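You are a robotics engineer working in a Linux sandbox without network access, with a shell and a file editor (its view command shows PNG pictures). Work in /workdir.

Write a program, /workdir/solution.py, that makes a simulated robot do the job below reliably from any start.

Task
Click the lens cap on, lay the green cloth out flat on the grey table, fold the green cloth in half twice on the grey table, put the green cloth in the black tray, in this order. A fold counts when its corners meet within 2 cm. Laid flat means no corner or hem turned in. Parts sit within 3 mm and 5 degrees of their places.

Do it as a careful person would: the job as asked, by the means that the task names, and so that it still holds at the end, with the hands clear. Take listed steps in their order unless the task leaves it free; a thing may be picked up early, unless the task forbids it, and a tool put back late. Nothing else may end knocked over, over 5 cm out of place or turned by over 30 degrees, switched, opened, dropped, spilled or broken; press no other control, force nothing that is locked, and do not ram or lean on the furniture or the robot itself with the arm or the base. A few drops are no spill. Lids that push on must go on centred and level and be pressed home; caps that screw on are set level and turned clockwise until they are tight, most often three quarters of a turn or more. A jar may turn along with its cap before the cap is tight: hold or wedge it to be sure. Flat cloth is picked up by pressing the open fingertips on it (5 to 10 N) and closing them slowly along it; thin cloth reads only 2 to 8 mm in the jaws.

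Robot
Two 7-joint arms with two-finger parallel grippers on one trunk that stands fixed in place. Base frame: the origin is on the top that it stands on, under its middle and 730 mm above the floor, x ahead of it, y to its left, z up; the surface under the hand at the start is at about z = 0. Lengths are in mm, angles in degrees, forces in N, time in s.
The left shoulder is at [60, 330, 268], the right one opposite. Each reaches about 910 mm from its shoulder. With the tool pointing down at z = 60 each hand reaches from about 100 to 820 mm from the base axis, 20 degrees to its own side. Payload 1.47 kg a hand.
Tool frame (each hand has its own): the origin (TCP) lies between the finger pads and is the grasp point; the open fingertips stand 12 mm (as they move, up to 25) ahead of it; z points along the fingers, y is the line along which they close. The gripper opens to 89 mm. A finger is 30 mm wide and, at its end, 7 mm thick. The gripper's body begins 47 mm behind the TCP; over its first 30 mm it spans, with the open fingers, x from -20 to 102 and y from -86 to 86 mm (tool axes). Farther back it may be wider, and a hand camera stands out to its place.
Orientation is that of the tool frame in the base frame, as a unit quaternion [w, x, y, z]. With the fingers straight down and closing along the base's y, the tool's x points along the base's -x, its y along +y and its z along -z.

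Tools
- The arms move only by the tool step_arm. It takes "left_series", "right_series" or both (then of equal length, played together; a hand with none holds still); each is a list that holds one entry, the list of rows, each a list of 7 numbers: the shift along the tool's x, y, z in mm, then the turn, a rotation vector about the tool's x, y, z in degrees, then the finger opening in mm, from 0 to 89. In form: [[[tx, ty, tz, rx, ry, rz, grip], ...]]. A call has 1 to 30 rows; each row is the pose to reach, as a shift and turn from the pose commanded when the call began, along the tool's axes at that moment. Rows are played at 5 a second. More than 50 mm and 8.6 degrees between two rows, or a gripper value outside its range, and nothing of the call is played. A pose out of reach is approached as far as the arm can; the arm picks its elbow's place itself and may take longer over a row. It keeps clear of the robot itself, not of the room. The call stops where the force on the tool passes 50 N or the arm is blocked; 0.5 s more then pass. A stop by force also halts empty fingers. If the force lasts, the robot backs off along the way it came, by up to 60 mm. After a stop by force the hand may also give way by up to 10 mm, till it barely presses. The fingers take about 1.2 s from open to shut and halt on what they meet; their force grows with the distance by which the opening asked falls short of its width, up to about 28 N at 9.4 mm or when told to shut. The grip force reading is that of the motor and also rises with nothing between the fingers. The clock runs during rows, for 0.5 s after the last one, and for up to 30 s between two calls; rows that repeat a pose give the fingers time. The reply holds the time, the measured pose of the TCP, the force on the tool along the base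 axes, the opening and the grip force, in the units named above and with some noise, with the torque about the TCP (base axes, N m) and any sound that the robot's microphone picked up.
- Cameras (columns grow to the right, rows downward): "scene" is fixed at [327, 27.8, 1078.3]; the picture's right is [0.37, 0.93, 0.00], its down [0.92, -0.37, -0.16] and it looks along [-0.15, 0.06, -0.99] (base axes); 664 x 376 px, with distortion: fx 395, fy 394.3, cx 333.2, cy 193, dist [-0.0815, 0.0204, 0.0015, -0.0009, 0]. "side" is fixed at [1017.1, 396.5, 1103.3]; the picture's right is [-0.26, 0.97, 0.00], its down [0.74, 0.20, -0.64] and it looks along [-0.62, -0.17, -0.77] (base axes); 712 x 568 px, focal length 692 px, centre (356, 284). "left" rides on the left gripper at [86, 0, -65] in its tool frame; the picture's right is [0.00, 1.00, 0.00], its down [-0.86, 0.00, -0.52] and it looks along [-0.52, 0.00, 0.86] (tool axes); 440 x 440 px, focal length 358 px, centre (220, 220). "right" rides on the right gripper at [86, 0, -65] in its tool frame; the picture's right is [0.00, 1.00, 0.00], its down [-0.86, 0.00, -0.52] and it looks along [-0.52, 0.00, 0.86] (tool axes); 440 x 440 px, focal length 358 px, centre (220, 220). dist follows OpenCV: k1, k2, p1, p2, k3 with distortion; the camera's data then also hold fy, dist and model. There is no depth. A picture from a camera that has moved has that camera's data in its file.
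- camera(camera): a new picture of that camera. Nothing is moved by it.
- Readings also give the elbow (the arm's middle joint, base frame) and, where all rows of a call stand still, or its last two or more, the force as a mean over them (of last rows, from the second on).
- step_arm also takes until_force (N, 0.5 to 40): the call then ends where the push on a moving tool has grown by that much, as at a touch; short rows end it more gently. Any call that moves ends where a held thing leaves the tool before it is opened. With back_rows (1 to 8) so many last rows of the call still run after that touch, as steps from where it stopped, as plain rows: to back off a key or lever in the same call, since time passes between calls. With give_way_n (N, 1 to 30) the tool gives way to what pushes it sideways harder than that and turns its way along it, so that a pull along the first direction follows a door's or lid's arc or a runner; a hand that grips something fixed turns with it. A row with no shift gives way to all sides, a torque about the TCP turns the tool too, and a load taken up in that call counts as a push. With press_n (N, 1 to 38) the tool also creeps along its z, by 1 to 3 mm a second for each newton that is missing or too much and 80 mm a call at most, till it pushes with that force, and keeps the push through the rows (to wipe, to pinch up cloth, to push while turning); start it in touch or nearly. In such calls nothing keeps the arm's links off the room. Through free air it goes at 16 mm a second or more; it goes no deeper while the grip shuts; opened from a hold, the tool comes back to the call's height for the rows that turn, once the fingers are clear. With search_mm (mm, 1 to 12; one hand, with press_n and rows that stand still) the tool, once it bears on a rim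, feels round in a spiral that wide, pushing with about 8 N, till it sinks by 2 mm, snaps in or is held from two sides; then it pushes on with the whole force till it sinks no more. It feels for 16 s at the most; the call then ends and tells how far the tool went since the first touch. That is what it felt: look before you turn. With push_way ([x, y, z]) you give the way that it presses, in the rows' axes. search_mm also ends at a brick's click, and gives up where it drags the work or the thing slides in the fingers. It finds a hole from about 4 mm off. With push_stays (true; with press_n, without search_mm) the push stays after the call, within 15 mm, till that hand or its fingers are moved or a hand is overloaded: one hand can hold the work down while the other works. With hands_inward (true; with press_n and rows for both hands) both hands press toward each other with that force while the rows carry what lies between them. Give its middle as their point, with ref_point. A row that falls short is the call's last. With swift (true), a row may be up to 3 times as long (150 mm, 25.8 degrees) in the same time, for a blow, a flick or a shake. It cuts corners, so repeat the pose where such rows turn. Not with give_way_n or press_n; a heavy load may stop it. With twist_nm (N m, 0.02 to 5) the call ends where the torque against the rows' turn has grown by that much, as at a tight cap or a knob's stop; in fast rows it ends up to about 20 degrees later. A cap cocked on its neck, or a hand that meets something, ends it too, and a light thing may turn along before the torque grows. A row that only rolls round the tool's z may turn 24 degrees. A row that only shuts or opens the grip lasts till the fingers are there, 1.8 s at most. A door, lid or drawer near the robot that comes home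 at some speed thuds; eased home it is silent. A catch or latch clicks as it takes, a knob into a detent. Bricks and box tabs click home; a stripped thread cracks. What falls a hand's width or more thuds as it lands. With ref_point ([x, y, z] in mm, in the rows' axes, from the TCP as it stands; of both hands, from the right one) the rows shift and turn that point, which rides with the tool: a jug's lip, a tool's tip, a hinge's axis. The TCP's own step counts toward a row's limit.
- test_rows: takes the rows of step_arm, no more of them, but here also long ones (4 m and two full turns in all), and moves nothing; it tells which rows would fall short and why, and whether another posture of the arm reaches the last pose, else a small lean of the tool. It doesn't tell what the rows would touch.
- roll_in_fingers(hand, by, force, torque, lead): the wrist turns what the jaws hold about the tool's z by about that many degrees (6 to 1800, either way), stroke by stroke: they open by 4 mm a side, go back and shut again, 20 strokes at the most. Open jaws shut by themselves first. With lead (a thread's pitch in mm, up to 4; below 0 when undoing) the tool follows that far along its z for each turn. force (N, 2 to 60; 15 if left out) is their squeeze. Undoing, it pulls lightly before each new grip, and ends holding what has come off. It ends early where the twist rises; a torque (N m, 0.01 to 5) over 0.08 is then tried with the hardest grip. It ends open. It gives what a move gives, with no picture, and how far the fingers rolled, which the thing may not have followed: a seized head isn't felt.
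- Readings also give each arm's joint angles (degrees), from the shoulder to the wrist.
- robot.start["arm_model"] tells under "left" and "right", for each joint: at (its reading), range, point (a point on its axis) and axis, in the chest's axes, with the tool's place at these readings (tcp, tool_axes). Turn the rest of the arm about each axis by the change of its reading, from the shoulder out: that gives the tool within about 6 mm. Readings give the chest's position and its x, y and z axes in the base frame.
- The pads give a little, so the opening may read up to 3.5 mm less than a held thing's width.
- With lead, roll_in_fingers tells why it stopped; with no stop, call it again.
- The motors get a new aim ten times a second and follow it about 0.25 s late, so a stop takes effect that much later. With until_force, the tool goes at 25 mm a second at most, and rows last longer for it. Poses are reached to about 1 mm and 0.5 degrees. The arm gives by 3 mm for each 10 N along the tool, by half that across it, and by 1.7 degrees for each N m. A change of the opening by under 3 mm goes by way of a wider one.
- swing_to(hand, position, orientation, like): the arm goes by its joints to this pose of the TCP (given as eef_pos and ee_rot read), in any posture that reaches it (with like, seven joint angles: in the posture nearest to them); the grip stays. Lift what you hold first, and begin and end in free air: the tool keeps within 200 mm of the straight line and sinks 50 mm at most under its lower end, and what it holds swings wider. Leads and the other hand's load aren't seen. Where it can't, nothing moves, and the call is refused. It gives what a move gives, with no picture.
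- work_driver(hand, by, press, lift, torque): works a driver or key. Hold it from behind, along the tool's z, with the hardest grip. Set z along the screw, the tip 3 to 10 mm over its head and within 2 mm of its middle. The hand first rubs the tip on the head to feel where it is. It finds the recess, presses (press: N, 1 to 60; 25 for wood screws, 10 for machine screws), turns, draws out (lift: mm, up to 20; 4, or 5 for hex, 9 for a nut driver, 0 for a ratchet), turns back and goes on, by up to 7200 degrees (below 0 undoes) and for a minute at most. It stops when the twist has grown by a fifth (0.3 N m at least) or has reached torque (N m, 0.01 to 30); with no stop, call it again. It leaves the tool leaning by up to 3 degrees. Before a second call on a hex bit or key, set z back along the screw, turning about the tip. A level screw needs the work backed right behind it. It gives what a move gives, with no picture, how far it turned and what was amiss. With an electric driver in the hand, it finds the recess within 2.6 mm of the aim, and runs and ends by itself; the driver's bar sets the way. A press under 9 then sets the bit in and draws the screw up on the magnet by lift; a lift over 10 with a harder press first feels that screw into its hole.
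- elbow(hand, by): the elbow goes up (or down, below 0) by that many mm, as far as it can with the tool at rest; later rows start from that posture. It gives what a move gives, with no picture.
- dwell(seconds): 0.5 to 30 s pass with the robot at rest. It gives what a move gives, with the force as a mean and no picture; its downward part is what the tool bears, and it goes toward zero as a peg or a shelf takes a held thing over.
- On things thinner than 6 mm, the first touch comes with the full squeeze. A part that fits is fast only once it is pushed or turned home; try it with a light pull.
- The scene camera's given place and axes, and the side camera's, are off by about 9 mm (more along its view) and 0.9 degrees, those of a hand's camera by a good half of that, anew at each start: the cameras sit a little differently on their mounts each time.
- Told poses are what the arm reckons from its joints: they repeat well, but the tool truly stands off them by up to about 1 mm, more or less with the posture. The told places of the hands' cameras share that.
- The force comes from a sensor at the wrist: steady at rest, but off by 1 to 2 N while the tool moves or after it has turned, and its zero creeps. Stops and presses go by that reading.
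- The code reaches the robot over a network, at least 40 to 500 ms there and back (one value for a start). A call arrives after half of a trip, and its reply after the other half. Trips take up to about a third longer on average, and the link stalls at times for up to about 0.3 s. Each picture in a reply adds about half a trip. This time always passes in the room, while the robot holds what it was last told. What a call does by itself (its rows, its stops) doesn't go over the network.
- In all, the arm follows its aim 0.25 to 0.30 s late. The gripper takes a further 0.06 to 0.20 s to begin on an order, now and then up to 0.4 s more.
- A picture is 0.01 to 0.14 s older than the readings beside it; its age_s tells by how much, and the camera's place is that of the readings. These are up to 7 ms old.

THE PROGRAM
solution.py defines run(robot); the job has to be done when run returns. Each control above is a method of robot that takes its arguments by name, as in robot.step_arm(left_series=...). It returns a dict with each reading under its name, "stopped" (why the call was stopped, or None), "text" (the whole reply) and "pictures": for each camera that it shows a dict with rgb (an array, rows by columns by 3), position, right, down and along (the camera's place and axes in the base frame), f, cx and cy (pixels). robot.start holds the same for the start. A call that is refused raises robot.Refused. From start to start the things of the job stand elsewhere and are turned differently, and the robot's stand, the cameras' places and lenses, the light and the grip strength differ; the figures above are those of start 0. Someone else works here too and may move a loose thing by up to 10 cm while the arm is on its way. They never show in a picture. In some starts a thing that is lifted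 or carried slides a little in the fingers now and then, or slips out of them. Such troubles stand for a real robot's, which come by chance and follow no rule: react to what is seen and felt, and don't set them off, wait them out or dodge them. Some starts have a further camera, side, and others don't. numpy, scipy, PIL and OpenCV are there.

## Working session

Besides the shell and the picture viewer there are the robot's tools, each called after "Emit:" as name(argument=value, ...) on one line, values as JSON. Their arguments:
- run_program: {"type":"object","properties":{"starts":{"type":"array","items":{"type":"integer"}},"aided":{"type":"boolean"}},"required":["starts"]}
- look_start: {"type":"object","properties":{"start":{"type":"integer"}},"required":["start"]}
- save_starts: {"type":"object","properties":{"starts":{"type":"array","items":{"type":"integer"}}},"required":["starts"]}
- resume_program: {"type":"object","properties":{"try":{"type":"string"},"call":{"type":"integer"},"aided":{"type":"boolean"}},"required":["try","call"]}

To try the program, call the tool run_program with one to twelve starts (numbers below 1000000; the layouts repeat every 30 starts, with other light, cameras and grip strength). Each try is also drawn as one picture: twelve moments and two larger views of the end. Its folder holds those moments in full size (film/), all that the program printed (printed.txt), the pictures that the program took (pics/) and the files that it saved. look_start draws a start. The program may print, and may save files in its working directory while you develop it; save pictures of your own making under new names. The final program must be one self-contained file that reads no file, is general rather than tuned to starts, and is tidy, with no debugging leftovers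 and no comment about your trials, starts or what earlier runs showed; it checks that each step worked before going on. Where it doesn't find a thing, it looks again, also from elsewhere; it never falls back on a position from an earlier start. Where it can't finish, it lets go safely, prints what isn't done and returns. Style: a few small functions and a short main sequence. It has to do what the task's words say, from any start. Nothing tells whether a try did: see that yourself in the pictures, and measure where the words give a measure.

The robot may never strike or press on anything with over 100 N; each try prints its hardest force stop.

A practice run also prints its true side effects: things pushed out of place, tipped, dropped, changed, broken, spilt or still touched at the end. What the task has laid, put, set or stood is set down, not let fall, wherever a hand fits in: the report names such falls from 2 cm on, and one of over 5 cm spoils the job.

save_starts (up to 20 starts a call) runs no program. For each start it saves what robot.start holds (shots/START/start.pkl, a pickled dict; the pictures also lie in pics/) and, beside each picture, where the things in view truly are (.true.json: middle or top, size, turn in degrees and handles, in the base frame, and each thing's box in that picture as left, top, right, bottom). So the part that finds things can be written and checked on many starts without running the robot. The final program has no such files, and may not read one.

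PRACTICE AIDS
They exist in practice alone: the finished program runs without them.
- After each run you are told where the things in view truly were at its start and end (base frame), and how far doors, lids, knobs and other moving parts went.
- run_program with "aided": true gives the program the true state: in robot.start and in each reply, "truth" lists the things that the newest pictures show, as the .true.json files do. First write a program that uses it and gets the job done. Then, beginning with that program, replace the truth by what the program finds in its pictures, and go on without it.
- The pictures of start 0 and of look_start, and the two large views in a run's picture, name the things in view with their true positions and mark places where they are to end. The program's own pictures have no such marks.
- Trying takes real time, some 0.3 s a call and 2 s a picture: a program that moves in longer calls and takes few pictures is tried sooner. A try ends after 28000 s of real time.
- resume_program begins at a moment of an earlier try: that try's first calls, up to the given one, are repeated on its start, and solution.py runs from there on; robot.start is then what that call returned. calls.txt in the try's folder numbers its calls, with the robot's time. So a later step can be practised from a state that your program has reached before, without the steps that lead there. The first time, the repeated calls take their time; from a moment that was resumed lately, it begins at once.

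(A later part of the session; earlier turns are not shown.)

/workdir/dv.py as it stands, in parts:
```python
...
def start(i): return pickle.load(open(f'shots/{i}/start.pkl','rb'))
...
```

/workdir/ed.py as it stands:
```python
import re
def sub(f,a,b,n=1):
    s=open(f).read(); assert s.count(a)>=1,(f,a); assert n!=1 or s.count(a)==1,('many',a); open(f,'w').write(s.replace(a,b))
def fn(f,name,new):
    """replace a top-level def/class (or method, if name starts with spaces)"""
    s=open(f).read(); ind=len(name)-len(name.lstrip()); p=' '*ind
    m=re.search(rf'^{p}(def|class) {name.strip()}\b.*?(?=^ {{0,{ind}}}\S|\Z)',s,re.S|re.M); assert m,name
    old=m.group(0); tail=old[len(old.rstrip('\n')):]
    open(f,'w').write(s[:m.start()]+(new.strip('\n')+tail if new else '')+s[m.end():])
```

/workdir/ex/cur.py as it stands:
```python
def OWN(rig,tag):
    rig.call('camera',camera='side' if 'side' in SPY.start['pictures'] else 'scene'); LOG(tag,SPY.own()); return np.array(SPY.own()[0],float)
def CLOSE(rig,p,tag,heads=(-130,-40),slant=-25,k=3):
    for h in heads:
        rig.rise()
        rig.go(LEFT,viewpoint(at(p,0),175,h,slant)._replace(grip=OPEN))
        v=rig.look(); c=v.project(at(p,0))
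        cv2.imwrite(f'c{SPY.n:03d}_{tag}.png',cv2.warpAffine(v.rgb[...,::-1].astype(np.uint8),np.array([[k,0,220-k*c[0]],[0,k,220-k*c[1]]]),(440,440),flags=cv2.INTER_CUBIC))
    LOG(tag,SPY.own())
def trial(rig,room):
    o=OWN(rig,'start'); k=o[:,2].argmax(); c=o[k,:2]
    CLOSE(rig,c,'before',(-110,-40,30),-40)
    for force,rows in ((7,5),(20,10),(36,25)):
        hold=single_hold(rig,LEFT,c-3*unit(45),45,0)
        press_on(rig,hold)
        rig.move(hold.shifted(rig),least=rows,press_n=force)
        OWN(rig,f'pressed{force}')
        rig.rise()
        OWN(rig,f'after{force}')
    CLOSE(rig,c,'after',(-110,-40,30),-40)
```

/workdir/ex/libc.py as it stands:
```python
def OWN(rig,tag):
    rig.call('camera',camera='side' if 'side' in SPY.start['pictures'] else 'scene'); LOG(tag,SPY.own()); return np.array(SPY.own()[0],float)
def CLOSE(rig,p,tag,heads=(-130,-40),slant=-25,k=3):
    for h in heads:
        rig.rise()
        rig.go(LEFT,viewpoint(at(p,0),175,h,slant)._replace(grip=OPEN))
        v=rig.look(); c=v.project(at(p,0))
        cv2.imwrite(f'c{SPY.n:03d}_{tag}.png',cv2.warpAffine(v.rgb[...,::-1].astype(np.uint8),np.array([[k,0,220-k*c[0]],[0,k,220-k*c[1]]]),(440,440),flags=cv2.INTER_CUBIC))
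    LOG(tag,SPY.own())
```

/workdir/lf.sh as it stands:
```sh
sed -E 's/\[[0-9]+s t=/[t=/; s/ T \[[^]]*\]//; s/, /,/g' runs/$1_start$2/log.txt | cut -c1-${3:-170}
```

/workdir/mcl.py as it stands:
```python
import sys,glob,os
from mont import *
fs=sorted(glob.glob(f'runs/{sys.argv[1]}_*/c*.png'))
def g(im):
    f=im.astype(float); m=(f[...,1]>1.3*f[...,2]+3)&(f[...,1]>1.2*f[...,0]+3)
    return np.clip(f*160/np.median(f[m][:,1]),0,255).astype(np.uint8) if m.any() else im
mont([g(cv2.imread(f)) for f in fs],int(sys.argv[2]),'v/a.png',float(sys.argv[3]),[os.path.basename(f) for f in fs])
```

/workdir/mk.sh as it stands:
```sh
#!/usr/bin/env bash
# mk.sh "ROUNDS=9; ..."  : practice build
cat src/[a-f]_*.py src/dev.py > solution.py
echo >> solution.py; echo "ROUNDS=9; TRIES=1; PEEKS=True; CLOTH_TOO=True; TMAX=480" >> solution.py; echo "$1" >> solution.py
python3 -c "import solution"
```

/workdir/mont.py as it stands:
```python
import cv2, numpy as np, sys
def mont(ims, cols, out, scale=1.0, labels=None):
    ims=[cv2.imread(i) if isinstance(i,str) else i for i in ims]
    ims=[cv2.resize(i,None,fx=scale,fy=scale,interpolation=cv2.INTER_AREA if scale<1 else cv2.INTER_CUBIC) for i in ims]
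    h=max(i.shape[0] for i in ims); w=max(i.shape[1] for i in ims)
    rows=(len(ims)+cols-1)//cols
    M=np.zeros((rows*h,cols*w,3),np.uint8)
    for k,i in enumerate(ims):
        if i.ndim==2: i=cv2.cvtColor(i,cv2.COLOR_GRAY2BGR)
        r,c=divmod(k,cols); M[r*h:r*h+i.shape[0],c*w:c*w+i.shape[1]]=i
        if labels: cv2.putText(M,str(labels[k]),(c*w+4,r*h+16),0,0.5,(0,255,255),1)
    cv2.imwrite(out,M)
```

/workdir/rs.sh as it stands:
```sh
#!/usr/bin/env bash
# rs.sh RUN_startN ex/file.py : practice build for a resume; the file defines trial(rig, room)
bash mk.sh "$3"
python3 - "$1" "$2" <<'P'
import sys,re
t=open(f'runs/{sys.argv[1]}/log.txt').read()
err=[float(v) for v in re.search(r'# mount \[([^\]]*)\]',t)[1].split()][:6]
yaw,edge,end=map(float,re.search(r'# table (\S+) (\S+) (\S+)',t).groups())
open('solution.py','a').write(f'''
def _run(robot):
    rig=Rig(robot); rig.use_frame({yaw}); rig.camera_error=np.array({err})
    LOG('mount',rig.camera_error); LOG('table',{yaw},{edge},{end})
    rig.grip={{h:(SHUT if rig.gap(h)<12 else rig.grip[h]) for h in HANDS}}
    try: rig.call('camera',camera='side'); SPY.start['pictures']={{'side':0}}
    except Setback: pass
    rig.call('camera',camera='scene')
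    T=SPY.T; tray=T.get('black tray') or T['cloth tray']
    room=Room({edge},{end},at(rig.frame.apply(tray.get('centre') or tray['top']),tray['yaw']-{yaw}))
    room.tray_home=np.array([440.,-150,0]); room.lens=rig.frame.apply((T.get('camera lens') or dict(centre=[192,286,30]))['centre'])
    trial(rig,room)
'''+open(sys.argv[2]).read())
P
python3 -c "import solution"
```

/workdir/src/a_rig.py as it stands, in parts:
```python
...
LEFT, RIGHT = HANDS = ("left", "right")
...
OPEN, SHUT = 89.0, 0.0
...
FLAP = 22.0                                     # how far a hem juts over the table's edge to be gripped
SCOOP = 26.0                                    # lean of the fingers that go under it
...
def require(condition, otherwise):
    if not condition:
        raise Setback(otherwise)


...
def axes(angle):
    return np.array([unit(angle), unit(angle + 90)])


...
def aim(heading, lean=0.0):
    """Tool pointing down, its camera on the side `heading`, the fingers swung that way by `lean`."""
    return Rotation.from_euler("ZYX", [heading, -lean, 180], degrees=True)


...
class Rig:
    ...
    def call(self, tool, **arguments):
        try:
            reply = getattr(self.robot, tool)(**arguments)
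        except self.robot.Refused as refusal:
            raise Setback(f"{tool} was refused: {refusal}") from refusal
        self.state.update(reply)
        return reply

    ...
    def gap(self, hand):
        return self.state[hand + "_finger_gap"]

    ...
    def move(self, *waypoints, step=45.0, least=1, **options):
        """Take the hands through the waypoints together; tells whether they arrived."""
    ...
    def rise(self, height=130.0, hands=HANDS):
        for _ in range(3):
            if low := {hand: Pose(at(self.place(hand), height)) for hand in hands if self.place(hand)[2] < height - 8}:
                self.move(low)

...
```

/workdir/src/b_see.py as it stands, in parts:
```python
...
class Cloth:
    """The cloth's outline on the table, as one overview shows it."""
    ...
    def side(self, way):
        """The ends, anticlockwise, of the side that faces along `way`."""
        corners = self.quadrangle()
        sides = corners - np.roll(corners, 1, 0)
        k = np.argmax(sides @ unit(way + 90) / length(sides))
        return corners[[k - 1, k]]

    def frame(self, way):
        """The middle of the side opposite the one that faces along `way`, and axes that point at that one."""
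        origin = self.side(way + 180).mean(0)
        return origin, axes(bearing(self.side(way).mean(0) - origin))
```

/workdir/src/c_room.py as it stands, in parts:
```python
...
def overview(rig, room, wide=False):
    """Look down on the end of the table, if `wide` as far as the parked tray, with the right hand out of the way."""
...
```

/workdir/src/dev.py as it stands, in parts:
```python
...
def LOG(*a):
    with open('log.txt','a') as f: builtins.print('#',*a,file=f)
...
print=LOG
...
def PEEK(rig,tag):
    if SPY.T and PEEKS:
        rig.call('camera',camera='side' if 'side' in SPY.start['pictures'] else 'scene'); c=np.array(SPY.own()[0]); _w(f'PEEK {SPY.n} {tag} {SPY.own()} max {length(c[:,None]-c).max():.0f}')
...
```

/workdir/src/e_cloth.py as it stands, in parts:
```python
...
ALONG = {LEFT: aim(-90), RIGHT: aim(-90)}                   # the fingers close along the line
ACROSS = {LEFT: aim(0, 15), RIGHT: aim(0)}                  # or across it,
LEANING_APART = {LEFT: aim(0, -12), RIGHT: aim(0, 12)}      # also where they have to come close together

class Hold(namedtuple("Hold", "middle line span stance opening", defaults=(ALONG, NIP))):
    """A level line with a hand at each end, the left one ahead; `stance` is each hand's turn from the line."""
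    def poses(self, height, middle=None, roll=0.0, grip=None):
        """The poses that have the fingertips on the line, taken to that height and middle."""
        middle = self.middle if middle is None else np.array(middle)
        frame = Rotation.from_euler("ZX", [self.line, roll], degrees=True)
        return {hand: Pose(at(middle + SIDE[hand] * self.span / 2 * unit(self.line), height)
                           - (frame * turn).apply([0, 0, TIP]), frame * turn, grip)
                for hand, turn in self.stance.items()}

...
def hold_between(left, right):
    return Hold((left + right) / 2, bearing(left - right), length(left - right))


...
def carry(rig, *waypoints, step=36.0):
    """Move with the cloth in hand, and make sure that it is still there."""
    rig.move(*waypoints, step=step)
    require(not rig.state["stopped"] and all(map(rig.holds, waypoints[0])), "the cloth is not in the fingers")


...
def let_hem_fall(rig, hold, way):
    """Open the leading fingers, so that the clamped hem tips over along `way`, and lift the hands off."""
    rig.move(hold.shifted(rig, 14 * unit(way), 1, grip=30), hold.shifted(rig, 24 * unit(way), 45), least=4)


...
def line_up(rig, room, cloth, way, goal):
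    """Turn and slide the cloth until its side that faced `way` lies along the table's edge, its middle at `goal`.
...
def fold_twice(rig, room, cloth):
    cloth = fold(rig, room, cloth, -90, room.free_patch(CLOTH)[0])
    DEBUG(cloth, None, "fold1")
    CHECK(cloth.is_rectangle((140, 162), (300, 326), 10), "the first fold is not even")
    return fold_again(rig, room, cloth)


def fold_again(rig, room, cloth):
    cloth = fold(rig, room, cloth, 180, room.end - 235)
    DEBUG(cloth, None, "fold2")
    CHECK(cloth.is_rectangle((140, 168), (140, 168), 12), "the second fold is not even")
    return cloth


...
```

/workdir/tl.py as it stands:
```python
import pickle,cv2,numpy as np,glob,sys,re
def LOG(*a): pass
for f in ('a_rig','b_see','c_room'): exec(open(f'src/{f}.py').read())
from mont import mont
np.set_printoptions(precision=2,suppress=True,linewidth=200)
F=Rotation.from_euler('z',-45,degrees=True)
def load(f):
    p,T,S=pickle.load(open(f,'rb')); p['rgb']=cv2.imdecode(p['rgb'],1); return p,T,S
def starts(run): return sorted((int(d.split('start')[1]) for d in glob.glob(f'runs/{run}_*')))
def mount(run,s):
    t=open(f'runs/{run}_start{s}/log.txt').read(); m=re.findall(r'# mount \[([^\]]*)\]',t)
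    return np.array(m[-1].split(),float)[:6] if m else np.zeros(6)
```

View /workdir/v/a.png

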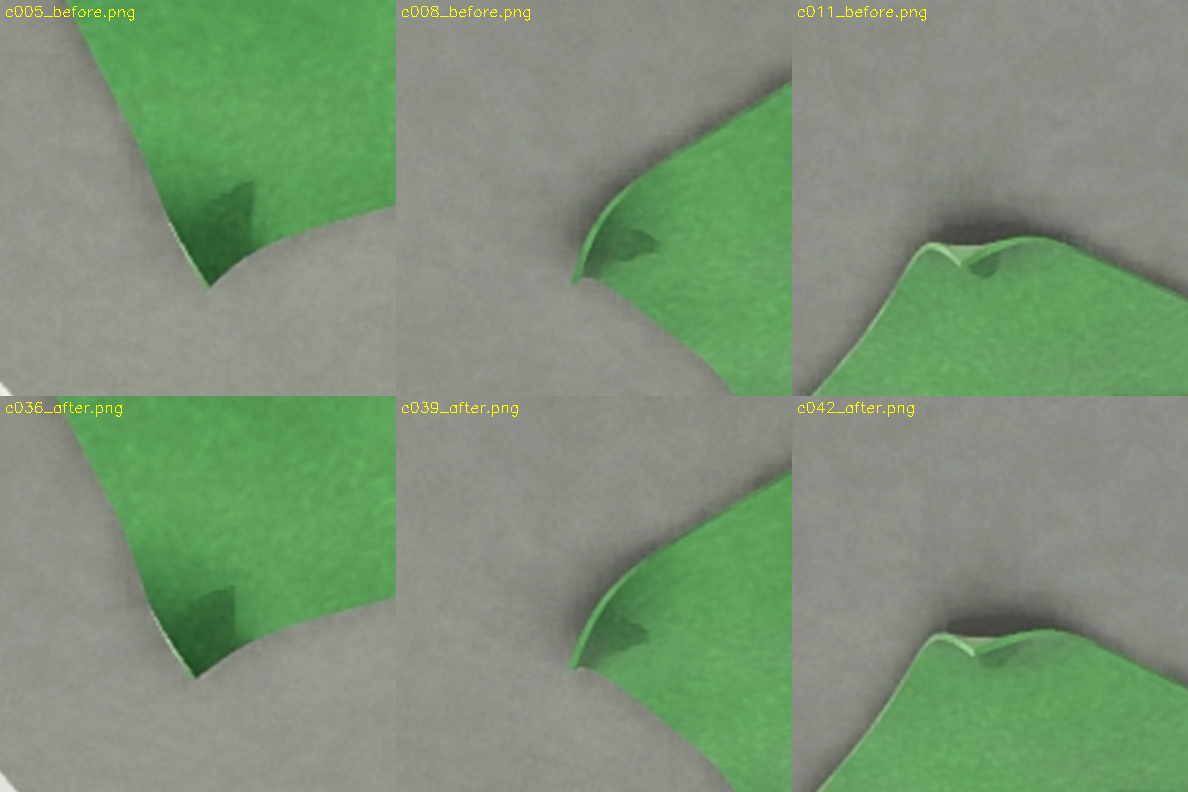

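```bash
cd /workdir; python3 - <<'E'
import pickle
s=pickle.load(open('shots/0/start.pkl','rb'))
for h in ('left','right'): print(h,[j['range'] for j in s['arm_model'][h]['joints']] if 'joints' in s['arm_model'][h] else s['arm_model'][h].keys())
E
cat ex/libc.py > ex/cur.py; cat >> ex/cur.py <<'E'
ACROSS = {LEFT: aim(0, 10), RIGHT: aim(0)}
LEANING_APART = {LEFT: aim(0, -16), RIGHT: aim(0, 16)}
def HANDPICS(rig,tag):
    for h in HANDS:
        p=rig.call('camera',camera=h)['pictures'][h]
        cv2.imwrite(f'c{SPY.n:03d}_{tag}_{h}.png',np.asarray(p['rgb'])[...,::-1])
def clamp(rig, room, right, left):
    whole = left - right > 220
    right, left = right + 29, left - (29 if whole else 11)
    hold = Hold(np.array([(right+left)/2, room.edge]), 0, max(left-right, 114), ACROSS if whole else LEANING_APART)
    def lower_finger_at(inward, height, opening):
        inward, height = (inward, height) + (opening / 2, -12.5 * (opening / OPEN) ** 3) @ axes(SCOOP)
        return hold.poses(height, hold.middle + (0, inward), SCOOP, opening)
    rig.rise()
    rig.move(hold.poses(110, hold.middle, 10, 76), lower_finger_at(-45, 25, 76))
    require(rig.move(lower_finger_at(-19, -26, 76), step=25), "the fingers don't get under the hem")
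    PEEK(rig,'under'); HANDPICS(rig,'under')
    rig.move(lower_finger_at(-10, -5, 76), lower_finger_at(-1, 6, 60), least=4)
    PEEK(rig,'up')
    rig.move(lower_finger_at(-1, 6, SHUT), least=4)
    PEEK(rig, 'clamped'); HANDPICS(rig,'clamped')
    LOG('gaps', rig.gap(LEFT), rig.gap(RIGHT), 'F', *(rig.frame.apply(rig.state[h + '_wrist_force']).round() for h in HANDS))
    return hold
def fold(rig, room, cloth, way, x):
    cloth, hem = line_up(rig, room, cloth, way, (x, room.edge - FLAP))
    near, far = hold_between(*hem[::-1]), hold_between(*cloth.side(90))
    hold = clamp(rig, room, *hem[:,0])
    stroke = far.middle - (0, room.edge - near.middle[1] + 2) - (near.middle[0], room.edge)
    LOG('fold', far.middle.round(1), round(far.line, 1), round(near.line, 1), round(far.span), round(near.span), stroke.round(1))
    for t, height, roll in ((0.1, 40, SCOOP), (0.33, 95, 15), (0.52, 102, 7), (0.67,75,2), (0.82, 48, -3), (0.93,24,-6), (1, 12, -8)):
        carry(rig, hold._replace(line=t * (far.line + near.line)).poses(height, hold.middle + t * stroke, roll), step=16)
        PEEK(rig, f't{t}')
        if t in (0.82,1): HANDPICS(rig,f't{t}')
    let_hem_fall(rig, hold, 90)
    return Cloth(overview(rig, room), 2 * cloth.height + 1)
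def trial(rig,room):
    fold_twice(rig,room,Cloth(overview(rig,room)))
E
cp ex/cur.py ex/f1.py; bash rs.sh 024_start4 ex/cur.py
```

```text
left dict_keys(['at', 'range', 'point', 'axis', 'slides', 'tcp', 'tool_axes'])
right dict_keys(['at', 'range', 'point', 'axis', 'slides', 'tcp', 'tool_axes'])
```

Emit:
resume_program(try="024_start4", call=117, aided=true)

```text
start 4: the program ran to its end; ended at 323 s after 91 calls; force stops 0; side effects: cloth tray was pushed out of place; picture: runs/028_start4/film.png
truly, at the start (base frame, mm): camera lens middle [246.0, 433.0, 30.0], turned 69.0 degrees; lens cap middle [188.0, 297.0, 8.0], turned 32.0 degrees; green cloth middle [453.0, 235.0, 29.0], its own corners [[377.0, 220.0, 5.0], [459.0, 240.0, 5.0], [584.0, 263.0, 1.0], [407.0, 258.0, 23.0]], 19% lying open; grey table top [-7.0, 35.0, 0.0], turned 45.0 degrees; cloth tray top [370.0, 137.0, 4.0], turned 52.0 degrees; black tray middle [370.0, 137.0, 15.0], turned 52.0 degrees
truly, at the end (base frame, mm): camera lens middle [247.0, 433.0, 30.0], turned 69.0 degrees; lens cap middle [247.0, 433.0, 60.0], turned 75.0 degrees; green cloth middle [352.0, 215.0, 5.0], its own corners [[259.0, 219.0, 11.0], [250.0, 219.0, 10.0], [246.0, 199.0, 14.0], [249.0, 240.0, 1.0]], 27% lying open; grey table top [-7.0, 35.0, 0.0], turned 45.0 degrees; cloth tray top [249.0, -78.0, 4.0], turned 44.0 degrees; black tray middle [249.0, -78.0, 15.0], turned 44.0 degrees
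```

```bash
cd /workdir; grep -E "^(#|PEEK|CLOTH)|>>" runs/028_start4/log.txt | sed 's/, /,/g' | cut -c1-150; python3 mcl.py 028 6 0.7
```

```text
# mount [ 1.02 -2.26  4.37 -0.21 -0.13  0.37]
# table 44.5 -322.0 657.0
# edge [[-172.4,8.1],[144.5,-0.4]] 1.5
CLOTH 12 t=231 fold-edge sp 0.99 | ([[302,-36,1],[606,-39,14],[612,-348,-10],[300,-344,-5]],0.97,14.0) [304,308,310,312,432,440]
# edge [[-157.4,-2.8],[159.6,0.7]] -0.6
PEEK 15 under ([[302,-36,1],[606,-39,14],[612,-348,-10],[300,-344,-5]],0.97,14.0) max 440
PEEK 19 up ([[302,-36,1],[606,-39,14],[613,-330,20],[302,-333,22]],0.95,34.0) max 428
PEEK 21 clamped ([[306,-36,1],[612,-54,14],[606,-333,1],[303,-336,26]],0.93,26.0) max 422
# gaps 3.5 2.0 F [-0. -0.  2.] [ 0. -0.  0.]
# fold [455.  -31.8] -0.5 0.6 306 317 [ -4.1 265.1]
PEEK 25 t0.1 ([[306,-36,1],[612,-54,14],[605,-304,34],[303,-308,59]],0.83,59.0) max 403
PEEK 27 t0.33 ([[306,-36,1],[612,-54,14],[606,-244,89],[303,-243,115]],0.65,115.0) max 376
PEEK 29 t0.52 ([[306,-36,1],[613,-53,14],[605,-192,98],[303,-190,123]],0.56,123.0) max 356
PEEK 31 t0.67 ([[307,-37,1],[613,-53,14],[605,-152,72],[302,-148,95]],0.54,95.0) max 335
PEEK 33 t0.82 ([[307,-37,1],[612,-52,14],[605,-112,43],[302,-107,69]],0.52,69.0) max 320
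PEEK 37 t0.93 ([[307,-37,1],[612,-47,14],[606,-84,21],[301,-75,45]],0.49,45.0) max 314
PEEK 39 t1 ([[305,-32,3],[611,-42,15],[605,-66,9],[302,-56,34]],0.49,34.0) max 310
CLOTH 47 t=265 fold1 sp 0.49 | ([[305,-32,1],[612,-42,14],[607,-54,23],[300,-35,5]],0.49,23.0) [7,16,304,307,308,312]
# rect [143,159,312,316] 7 6
# edge [[-120.7,314.2],[-124.3,155.3]] 91.3
CLOTH 56 t=286 fold-edge sp 0.49 | ([[339,-343,-7],[340,-37,12],[352,-42,23],[342,-348,-2]],0.48,23.0) [8,17,303,307,307,311]
# edge [[-81.8,0.8],[77.2,-0.0]] 0.3
PEEK 59 under ([[339,-343,-7],[340,-37,12],[352,-42,22],[342,-348,-2]],0.49,22.0) max 311
PEEK 63 up ([[343,-327,15],[340,-37,12],[352,-42,22],[348,-330,35]],0.47,36.0) max 294
PEEK 65 clamped ([[346,-329,9],[328,-51,11],[318,-66,21],[371,-339,33]],0.47,33.0) max 292
# gaps 2.5 4.5 F [ 0. -0.  2.] [-0.  0.  6.]
# fold [409.  -30.3] 1.7 -0.3 145 159 [-10.7 268.1]
PEEK 69 t0.1 ([[344,-301,41],[327,-50,11],[322,-65,23],[369,-313,64]],0.42,64.0) max 272
PEEK 71 t0.33 ([[344,-238,99],[327,-50,11],[322,-65,23],[368,-244,123]],0.32,123.0) max 228
PEEK 73 t0.52 ([[341,-188,105],[327,-50,10],[323,-64,24],[366,-191,130]],0.29,130.0) max 189
PEEK 75 t0.67 ([[340,-148,79],[327,-50,10],[322,-65,23],[366,-148,104]],0.27,104.0) max 141
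PEEK 77 t0.82 ([[339,-108,52],[327,-50,10],[325,-63,24],[364,-105,77]],0.26,77.0) max 94
PEEK 81 t0.93 ([[339,-78,28],[329,-40,12],[325,-53,25],[364,-74,53]],0.26,53.0) max 64
PEEK 83 t1 ([[337,-59,16],[332,-23,10],[315,-35,13],[362,-55,42]],0.26,42.0) max 59
CLOTH 91 t=322 fold2 sp 0.26 | ([[338,-28,11],[332,-22,10],[315,-33,14],[346,-6,1]],0.27,19.0) [9,21,23,24,25,43]
# rect [153,155,160,173] 17 13
# CHECK FAILS the second fold is not even
```

View /workdir/v/a.png

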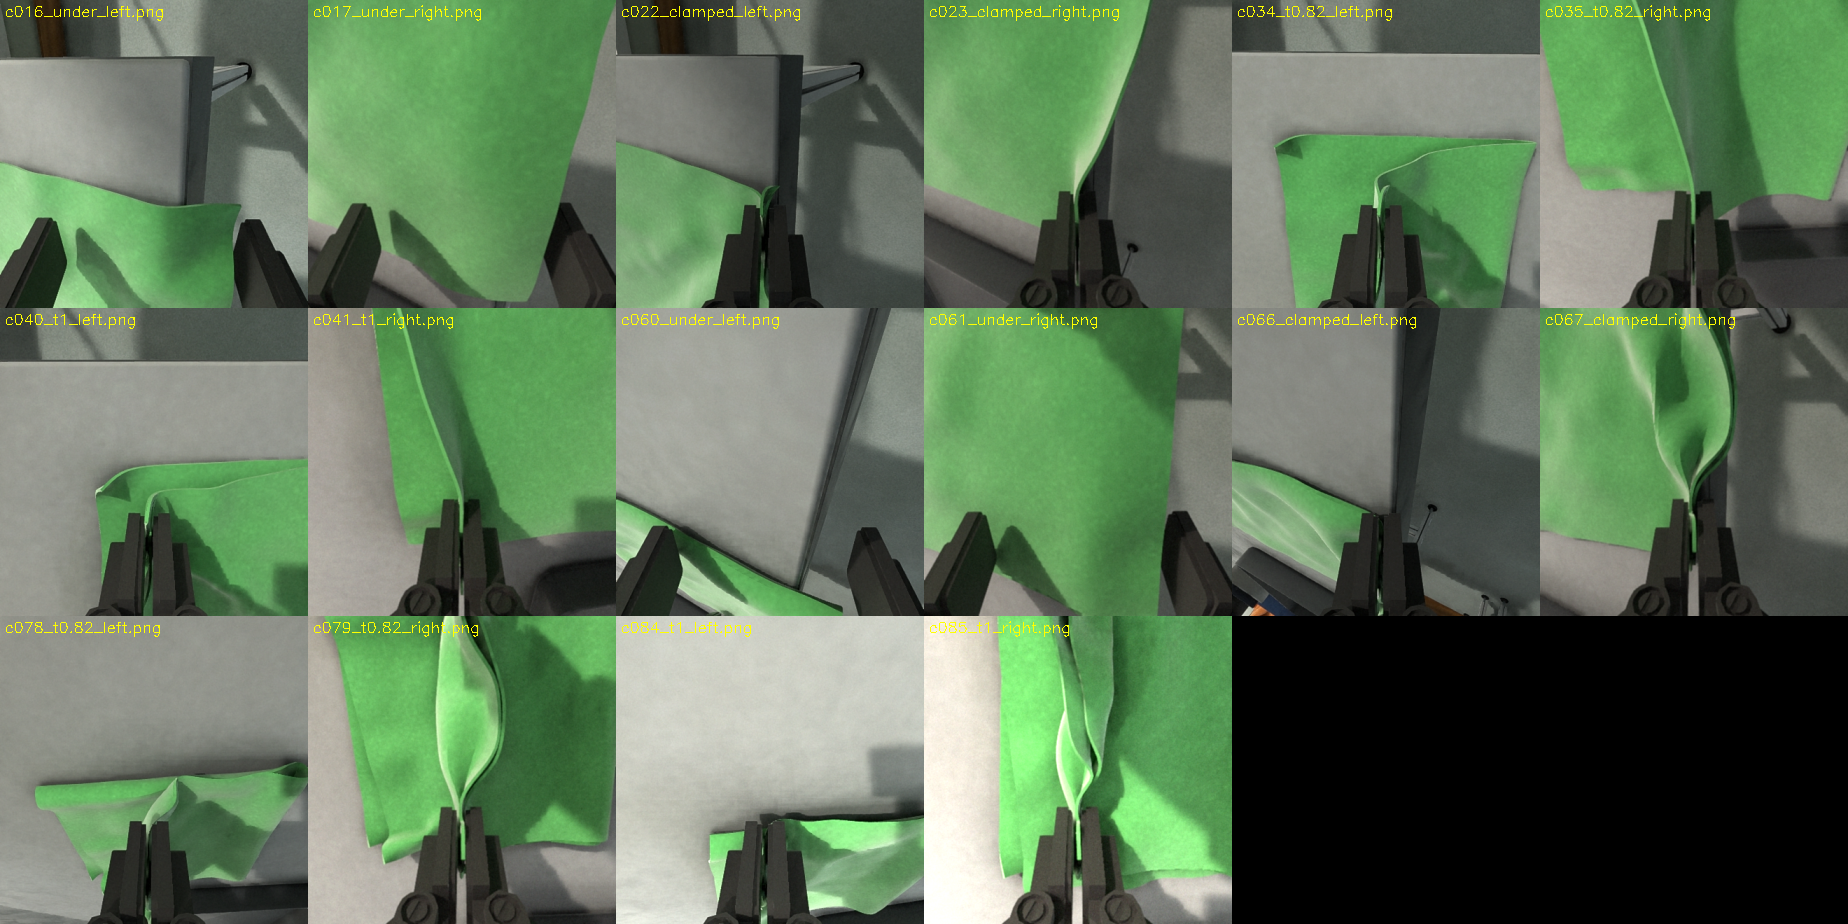

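```bash
cd /workdir; python3 - <<'E'
from ed import *
import shutil
shutil.copy('ex/f1.py','ex/f2.py')
f='ex/f2.py'
sub(f,"aim(0, 10), RIGHT: aim(0)}","aim(0, 15), RIGHT: aim(0)}\nSCOOP=30; FLAP=24")
sub(f,"LEFT: aim(0, -16), RIGHT: aim(0, 16)","LEFT: aim(0, -8), RIGHT: aim(0, 20)")
fn(f,'clamp','''
def clamp(rig, room, right, left):
    whole = left - right > 220
    right, left = right + 25, left - (25 if whole else 10)
    hold = Hold(np.array([(right+left)/2, room.edge]), 0, max(left-right, 120), ACROSS if whole else LEANING_APART)
    def lower_finger_at(inward, height, opening):
        inward, height = (inward, height) + (opening / 2, -12.5 * (opening / OPEN) ** 3) @ axes(SCOOP)
        return hold.poses(height, hold.middle + (0, inward), SCOOP, opening)
    rig.rise()
    rig.move(hold.poses(110, hold.middle, 10, 88), lower_finger_at(-42, 14, 88))
    require(rig.move(lower_finger_at(-14, -33, 88), step=25), "the fingers don't get under the hem")
    PEEK(rig,'under'); HANDPICS(rig,'under')
    rig.move(lower_finger_at(-9, -18, 88), lower_finger_at(-8, 0, 72), lower_finger_at(-7, 7, 54), least=4)
    PEEK(rig,'up'); HANDPICS(rig,'up')
    rig.move(lower_finger_at(-7, 8, SHUT), least=10)
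    PEEK(rig, 'clamped'); HANDPICS(rig,'clamped')
    LOG('gaps', rig.gap(LEFT), rig.gap(RIGHT), 'F', *(rig.frame.apply(rig.state[h + '_wrist_force']).round() for h in HANDS))
    return hold
''')
sub(f,"        if t in (0.82,1): HANDPICS(rig,f't{t}')\n","")
sub(f,"        PEEK(rig, f't{t}')\n","        if t>0.8: PEEK(rig, f't{t}')\n")
sub('src/e_cloth.py',"room.end - 235)","room.end - 270)")
E
bash rs.sh 024_start4 ex/f2.py
```

```text
(no output)
```

Emit:
resume_program(try="024_start4", call=117, aided=true)

```text
start 4: the program ran to its end; ended at 324 s after 79 calls; force stops 0; side effects: cloth tray was pushed out of place; picture: runs/029_start4/film.png
truly, at the start (base frame, mm): camera lens middle [246.0, 433.0, 30.0], turned 69.0 degrees; lens cap middle [188.0, 297.0, 8.0], turned 32.0 degrees; green cloth middle [453.0, 235.0, 29.0], its own corners [[377.0, 220.0, 5.0], [459.0, 240.0, 5.0], [584.0, 263.0, 1.0], [407.0, 258.0, 23.0]], 19% lying open; grey table top [-7.0, 35.0, 0.0], turned 45.0 degrees; cloth tray top [370.0, 137.0, 4.0], turned 52.0 degrees; black tray middle [370.0, 137.0, 15.0], turned 52.0 degrees
truly, at the end (base frame, mm): camera lens middle [247.0, 433.0, 30.0], turned 69.0 degrees; lens cap middle [247.0, 433.0, 60.0], turned 75.0 degrees; green cloth middle [343.0, 194.0, 4.0], its own corners [[241.0, 186.0, 13.0], [234.0, 192.0, 7.0], [234.0, 196.0, 7.0], [241.0, 197.0, 11.0]], 26% lying open; grey table top [-7.0, 35.0, 0.0], turned 45.0 degrees; cloth tray top [249.0, -78.0, 4.0], turned 44.0 degrees; black tray middle [249.0, -78.0, 15.0], turned 44.0 degrees
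```

```bash
cd /workdir; grep -E "^(#|PEEK|CLOTH)|>>" runs/029_start4/log.txt | sed 's/, /,/g' | cut -c1-190; python3 mcl.py 029 6 0.7
```

```text
# mount [ 1.02 -2.26  4.37 -0.21 -0.13  0.37]
# table 44.5 -322.0 657.0
# edge [[-172.4,10.1],[144.5,1.6]] 1.5
CLOTH 12 t=231 fold-edge sp 0.99 | ([[303,-37,1],[607,-40,14],[612,-348,-13],[299,-344,-7]],0.97,14.0) [304,307,309,313,433,439]
# edge [[-158.4,-1.1],[158.6,1.3]] -0.4
PEEK 15 under ([[303,-37,1],[607,-40,14],[612,-348,-13],[299,-344,-7]],0.97,14.0) max 439
PEEK 19 up ([[303,-37,1],[607,-40,14],[614,-337,21],[303,-340,23]],0.96,32.0) max 433
PEEK 23 clamped ([[305,-39,1],[611,-52,15],[605,-349,32],[303,-340,24]],0.95,32.0) max 433
# gaps 2.5 2.0 F [-0. -0.  1.] [ 0. -0.  0.]
# fold [455.1 -32.7] -0.6 0.4 306 317 [ -3.  263.4]
PEEK 31 t0.82 ([[305,-39,1],[610,-47,14],[602,-112,76],[303,-107,67]],0.54,76.0) max 317
PEEK 33 t0.93 ([[305,-39,1],[610,-46,14],[604,-81,51],[303,-76,42]],0.51,51.0) max 310
PEEK 35 t1 ([[303,-30,4],[611,-41,14],[603,-64,42],[303,-59,29]],0.5,42.0) max 309
CLOTH 41 t=267 fold1 sp 0.50 | ([[304,-30,2],[613,-39,9],[610,-37,8],[302,-37,7]],0.5,14.0) [4,9,306,308,309,311]
# rect [153,156,309,318] 3 3
# edge [[-84.3,318.5],[-91.8,162.8]] 92.8
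CLOTH 50 t=288 fold-edge sp 0.50 | ([[306,-344,-10],[298,-37,9],[296,-42,7],[313,-349,0]],0.5,14.0) [6,13,303,308,308,312]
# edge [[-79.6,1.8],[76.3,1.6]] 0.1
PEEK 53 under ([[306,-344,-10],[298,-37,9],[296,-42,7],[313,-349,0]],0.5,14.0) max 312
PEEK 57 up ([[309,-340,24],[298,-37,9],[296,-42,7],[318,-341,30]],0.49,33.0) max 305
PEEK 61 clamped ([[310,-344,25],[302,-43,9],[301,-47,7],[317,-344,27]],0.5,27.0) max 302
# gaps 2.5 2.8 F [-0.  1. -1.] [0. 0. 0.]
# fold [378.6 -30.6] 2.9 -0.1 155 156 [ -6.7 267.1]
PEEK 69 t0.82 ([[306,-108,67],[302,-43,9],[301,-47,8],[313,-107,69]],0.27,69.0) max 88
PEEK 71 t0.93 ([[305,-79,44],[302,-40,8],[301,-45,7],[313,-78,46]],0.26,46.0) max 55
PEEK 73 t1 ([[305,-59,33],[301,-30,8],[300,-34,7],[313,-58,35]],0.26,35.0) max 41
CLOTH 79 t=324 fold2 sp 0.25 | ([[302,-39,13],[301,-30,7],[304,-27,7],[310,-31,11]],0.26,18.0) [4,8,10,11,11,14]
# rect [154,155,157,161] 4 3
```

View /workdir/v/a.png

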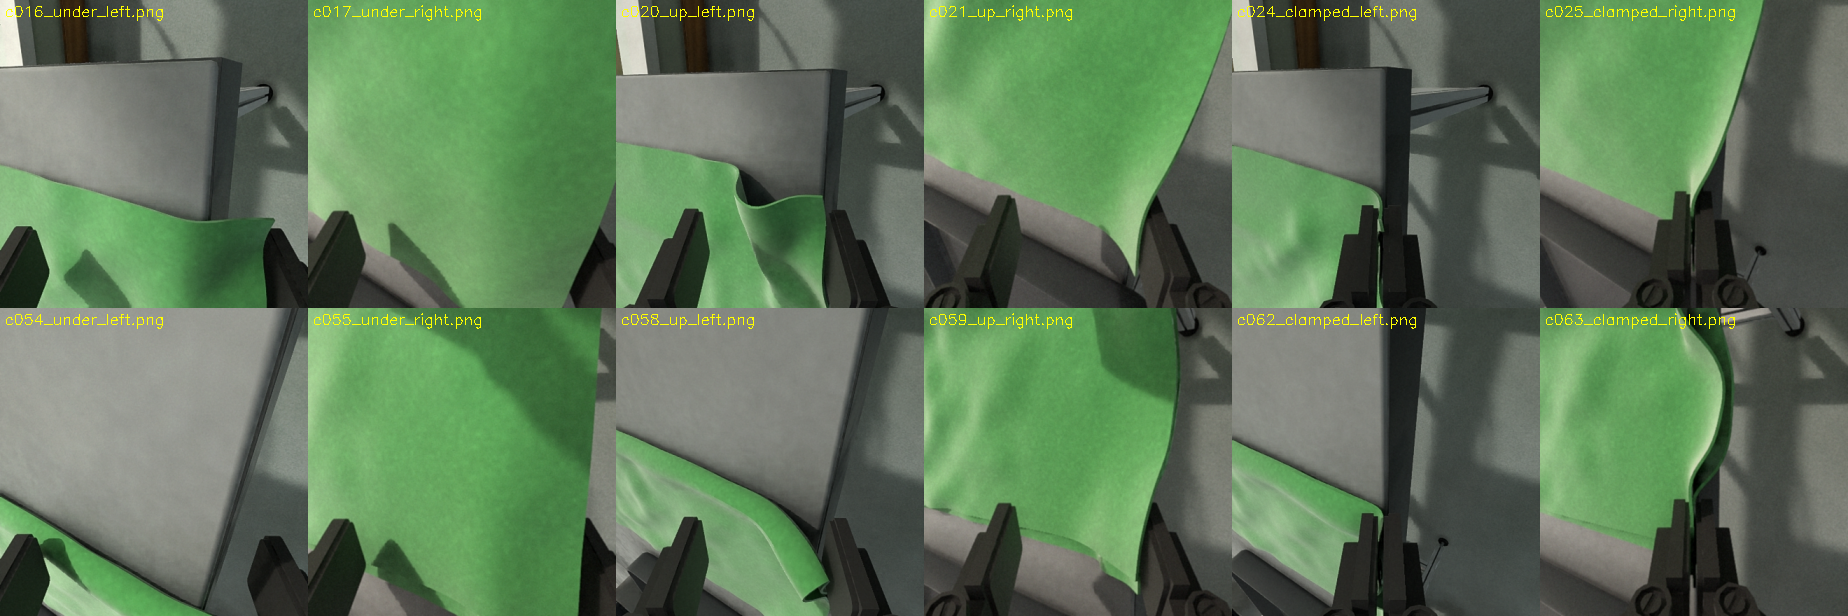

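```bash
cd /workdir; bash lf.sh 026 35 200 | sed -n '/capped/,/CLOTH 81/p' | tail -26; bash lf.sh 026 40 260 | grep -E "tray|reach" ; bash lf.sh 026 40 200 | sed -n '/^113 /,/CLOTH 120/p'; python3 - <<'E'
from tl import *
for s,ns in ((35,None),(40,None),(32,None)):
    last=None
    for f in sorted(glob.glob(f'runs/026_start{s}/p*_left.pkl')):
        p,T,S=load(f); t=T.get('black tray')
        c=F.apply(t['centre']).round().tolist(),t['yaw']-45
        if c!=last: print(s,f[-13:],c)
        last=c
import pickle
s=pickle.load(open('shots/0/start.pkl','rb')); print(s['arm_model']['right']['range'])
E
```

```text
62 [t=102.7] left [329.8,-112.6,570.6] F [0.9,-0.1,0.0] gap 88.8 0.0 q [34,-31,-2,92,3,100,-11] E [258,293,547] 
63 cam left
# tray [ 486.  -169.3  -85. ] 0.39
64 [t=107.5] right [368.9,-149.7,62.8] F [0.1,0.8,-0.1] gap 29.6 0.1 q [31,36,31,102,-23,49,113] E [16,-301,480] 
65 [t=109.5] right [367.7,-149.6,35.2] F [-0.1,0.5,-0.2] gap 29.6 0.1 q [32,38,29,102,-25,46,114] E [27,-298,470] {'until_force': 8}
66 [t=111.3] right [367.7,-149.5,35.0] F [0.1,-0.0,-0.2] gap 0.0 21.6 q [32,38,29,102,-25,46,114] E [27,-298,470] 
# Trying again: the fingers missed the tray's wall
67 [t=113.2] left [329.7,-112.6,570.5] F [1.0,-0.1,0.3] gap 36.0 0.0 q [34,-31,-2,92,3,100,-11] E [258,293,547] 
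67 [t=113.2] right [367.8,-149.6,35.0] F [0.1,-0.1,-0.2] gap 36.0 0.0 q [32,38,29,102,-25,46,114] E [27,-298,470] 
68 [t=114.8] right [368.0,-150.4,131.2] F [-0.1,-0.5,0.1] gap 36.0 0.1 q [28,30,35,99,-20,57,110] E [-8,-299,502] 
69 [t=115.9] right [367.6,-150.3,148.6] F [-0.2,-0.2,-0.5] gap 36.0 0.1 q [28,28,35,98,-19,60,110] E [-13,-298,506] 
70 [t=119.1] right [42.4,-509.3,300.2] F [0.1,-0.1,0.0] gap 36.0 0.1 q [0,-29,0,132,0,77,0] E [-259,-207,549] {'hand': 'right'}
71 [t=121.0] left [329.7,-112.6,570.4] F [1.1,-0.1,0.0] gap 88.8 0.1 q [34,-31,-2,92,3,100,-11] E [258,293,547] 
72 cam left
# tray [ 466.  -149.3    6. ] 0.47
73 [t=126.2] right [448.9,-267.8,62.6] F [-0.2,-0.5,-0.4] gap 29.6 0.1 q [31,46,20,81,-17,56,4] E [49,-317,438] 
74 [t=128.1] right [448.4,-268.3,36.1] F [-0.5,0.2,0.0] gap 29.6 0.0 q [31,48,19,82,-18,53,5] E [55,-318,429] {'until_force': 8}
75 [t=130.0] right [448.7,-268.3,36.3] F [0.1,-0.1,-0.3] gap 2.8 23.6 q [31,48,19,82,-18,53,5] E [56,-318,429] 
76 [t=134.7] right [90.4,-349.5,36.2] F [-0.3,0.7,4.2] gap 2.8 23.1 q [11,-10,22,165,8,24,-20] E [-180,-260,565] 
77 [t=136.1] right [89.7,-349.4,35.8] F [-0.1,0.4,-0.2] gap 24.0 0.0 q [11,-10,22,165,9,24,-20] E [-180,-260,565] 
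78 [t=137.6] right [89.7,-348.5,150.4] F [0.1,-0.1,0.3] gap 24.0 0.1 q [14,-32,17,159,11,53,-24] E [-280,-204,543] 
79 [t=139.2] right [42.4,-509.0,300.3] F [0.1,0.1,-0.4] gap 24.0 0.1 q [0,-29,0,132,0,77,0] E [-259,-207,550] {'hand': 'right'}
80 cam left
# tray [ 116. -229.    0.] 0.46
81 cam left
CLOTH 81 t=139 corner sp 0.25 | ([[78,-187,5],[151,-224,5],[253,-320,28],[93,-158,5]],0.26,62.0) 
# tray [ 491.2 -179.8   -5. ] 0.74
20  >> every row is in reach
# tray [ 491.2 -179.8   -5. ] 0.62
# tray [ 122.3 -232.5    0. ] 0.65
# tray [ 122.3 -232.5    0. ] 0.64
# tray [ 124.3 -232.5    0. ] 0.54
# tray [ 124.3 -232.5    0. ] 0.53
# tray [ 102.3 -212.5  -90. ] 0.51
114  >> right hand out of reach,approached as far as the arm can: row 1 (row 1: the arm would meet the robot's body; short by 23.0 mm and 0.0 degrees)
# Trying again: the fingers don't get down to the tray's wall
# tray [ 122.3 -232.5    0. ] 0.53
# tray [ 122.3 -232.5    0. ] 0.52
# tray [ 102.3 -212.5  -90. ] 0.51
157  >> right hand out of reach,approached as far as the arm can: row 1 (row 1: the arm would meet the robot's body; short by 25.0 mm and 0.0 degrees)
# Trying again: the fingers don't get down to the tray's wall
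# tray [ 124.3 -232.5    0. ] 0.51
# tray [ 102.3 -212.5  -90. ] 0.52
186  >> right hand out of reach,approached as far as the arm can: row 1 (row 1: the arm would meet the robot's body; short by 22.0 mm and 0.0 degrees)
# Trying again: the fingers don't get down to the tray's wall
# tray [ 122.3 -232.5    0. ] 0.52
# Gave up,as the cloth won't lie flat. Not done: spread the cloth,fold it and put it in the tray; slide the tray back.
113 [t=243.2] right [-13.9,-183.5,60.7] F [0.1,0.1,0.2] gap 30.7 0.1 q [59,-42,22,181,22,42,104] E [-353,-296,517] 
114 [t=244.3] right [-13.7,-183.4,59.7] F [-0.1,-0.1,0.0] gap 30.7 0.2 q [58,-42,24,181,24,41,103] E [-353,-293,517] {'until_force': 8}
114  >> right hand out of reach,approached as far as the arm can: row 1 (row 1: the arm would meet the robot's body; short by 23.0 mm and 0.0 degrees)
# Trying again: the fingers don't get down to the tray's wall
115 [t=246.3] left [330.6,-114.4,570.4] F [0.8,0.7,0.3] gap 36.0 0.0 q [33,-30,-1,92,4,100,-12] E [255,291,547] 
115 [t=246.3] right [-13.7,-183.4,59.7] F [-0.1,0.1,0.1] gap 35.5 0.0 q [58,-42,24,181,24,41,103] E [-353,-293,517] 
116 [t=247.7] right [-14.3,-183.4,129.4] F [0.1,-0.4,-0.6] gap 35.5 0.1 q [56,-58,20,175,19,63,103] E [-414,-300,464] 
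117 [t=248.8] right [-13.4,-183.1,150.6] F [-0.1,-0.1,-0.4] gap 35.5 0.1 q [55,-60,19,172,18,68,103] E [-420,-298,457] 
118 [t=252.0] right [42.3,-509.1,300.5] F [0.2,-0.2,-0.1] gap 35.5 0.0 q [0,-29,0,132,0,77,0] E [-260,-207,549] {'hand': 'right'}
119 [t=253.9] left [330.6,-114.4,570.3] F [1.1,0.8,0.5] gap 88.8 0.0 q [33,-30,-1,92,4,100,-12] E [254,292,547] 
120 cam left
# tray [ 122.3 -232.5    0. ] 0.53
CLOTH 120 t=254 hem 2.08 306 sp 0.68 | ([[314,-68,17],[603,-39,2],[554,-268,1],[266,-168,24]],0.67,25.0) 
35 p003_left.pkl ([465.0, -153.0, 15.0], 6.0)
35 p080_left.pkl ([117.0, -231.0, 15.0], 0.0)
35 p110_left.pkl ([99.0, -236.0, 15.0], 3.0)
40 p003_left.pkl ([490.0, -180.0, 15.0], -5.0)
40 p055_left.pkl ([121.0, -233.0, 15.0], 0.0)
32 p003_left.pkl ([494.0, -173.0, 15.0], 0.0)
32 p053_left.pkl ([122.0, -231.0, 15.0], -1.0)
[[-175.0, 175.0], [-116.0, 118.0], [-175.0, 175.0], [-3.0, 181.0], [-175.0, 175.0], [-95.0, 178.0], [-175.0, 175.0]]
```

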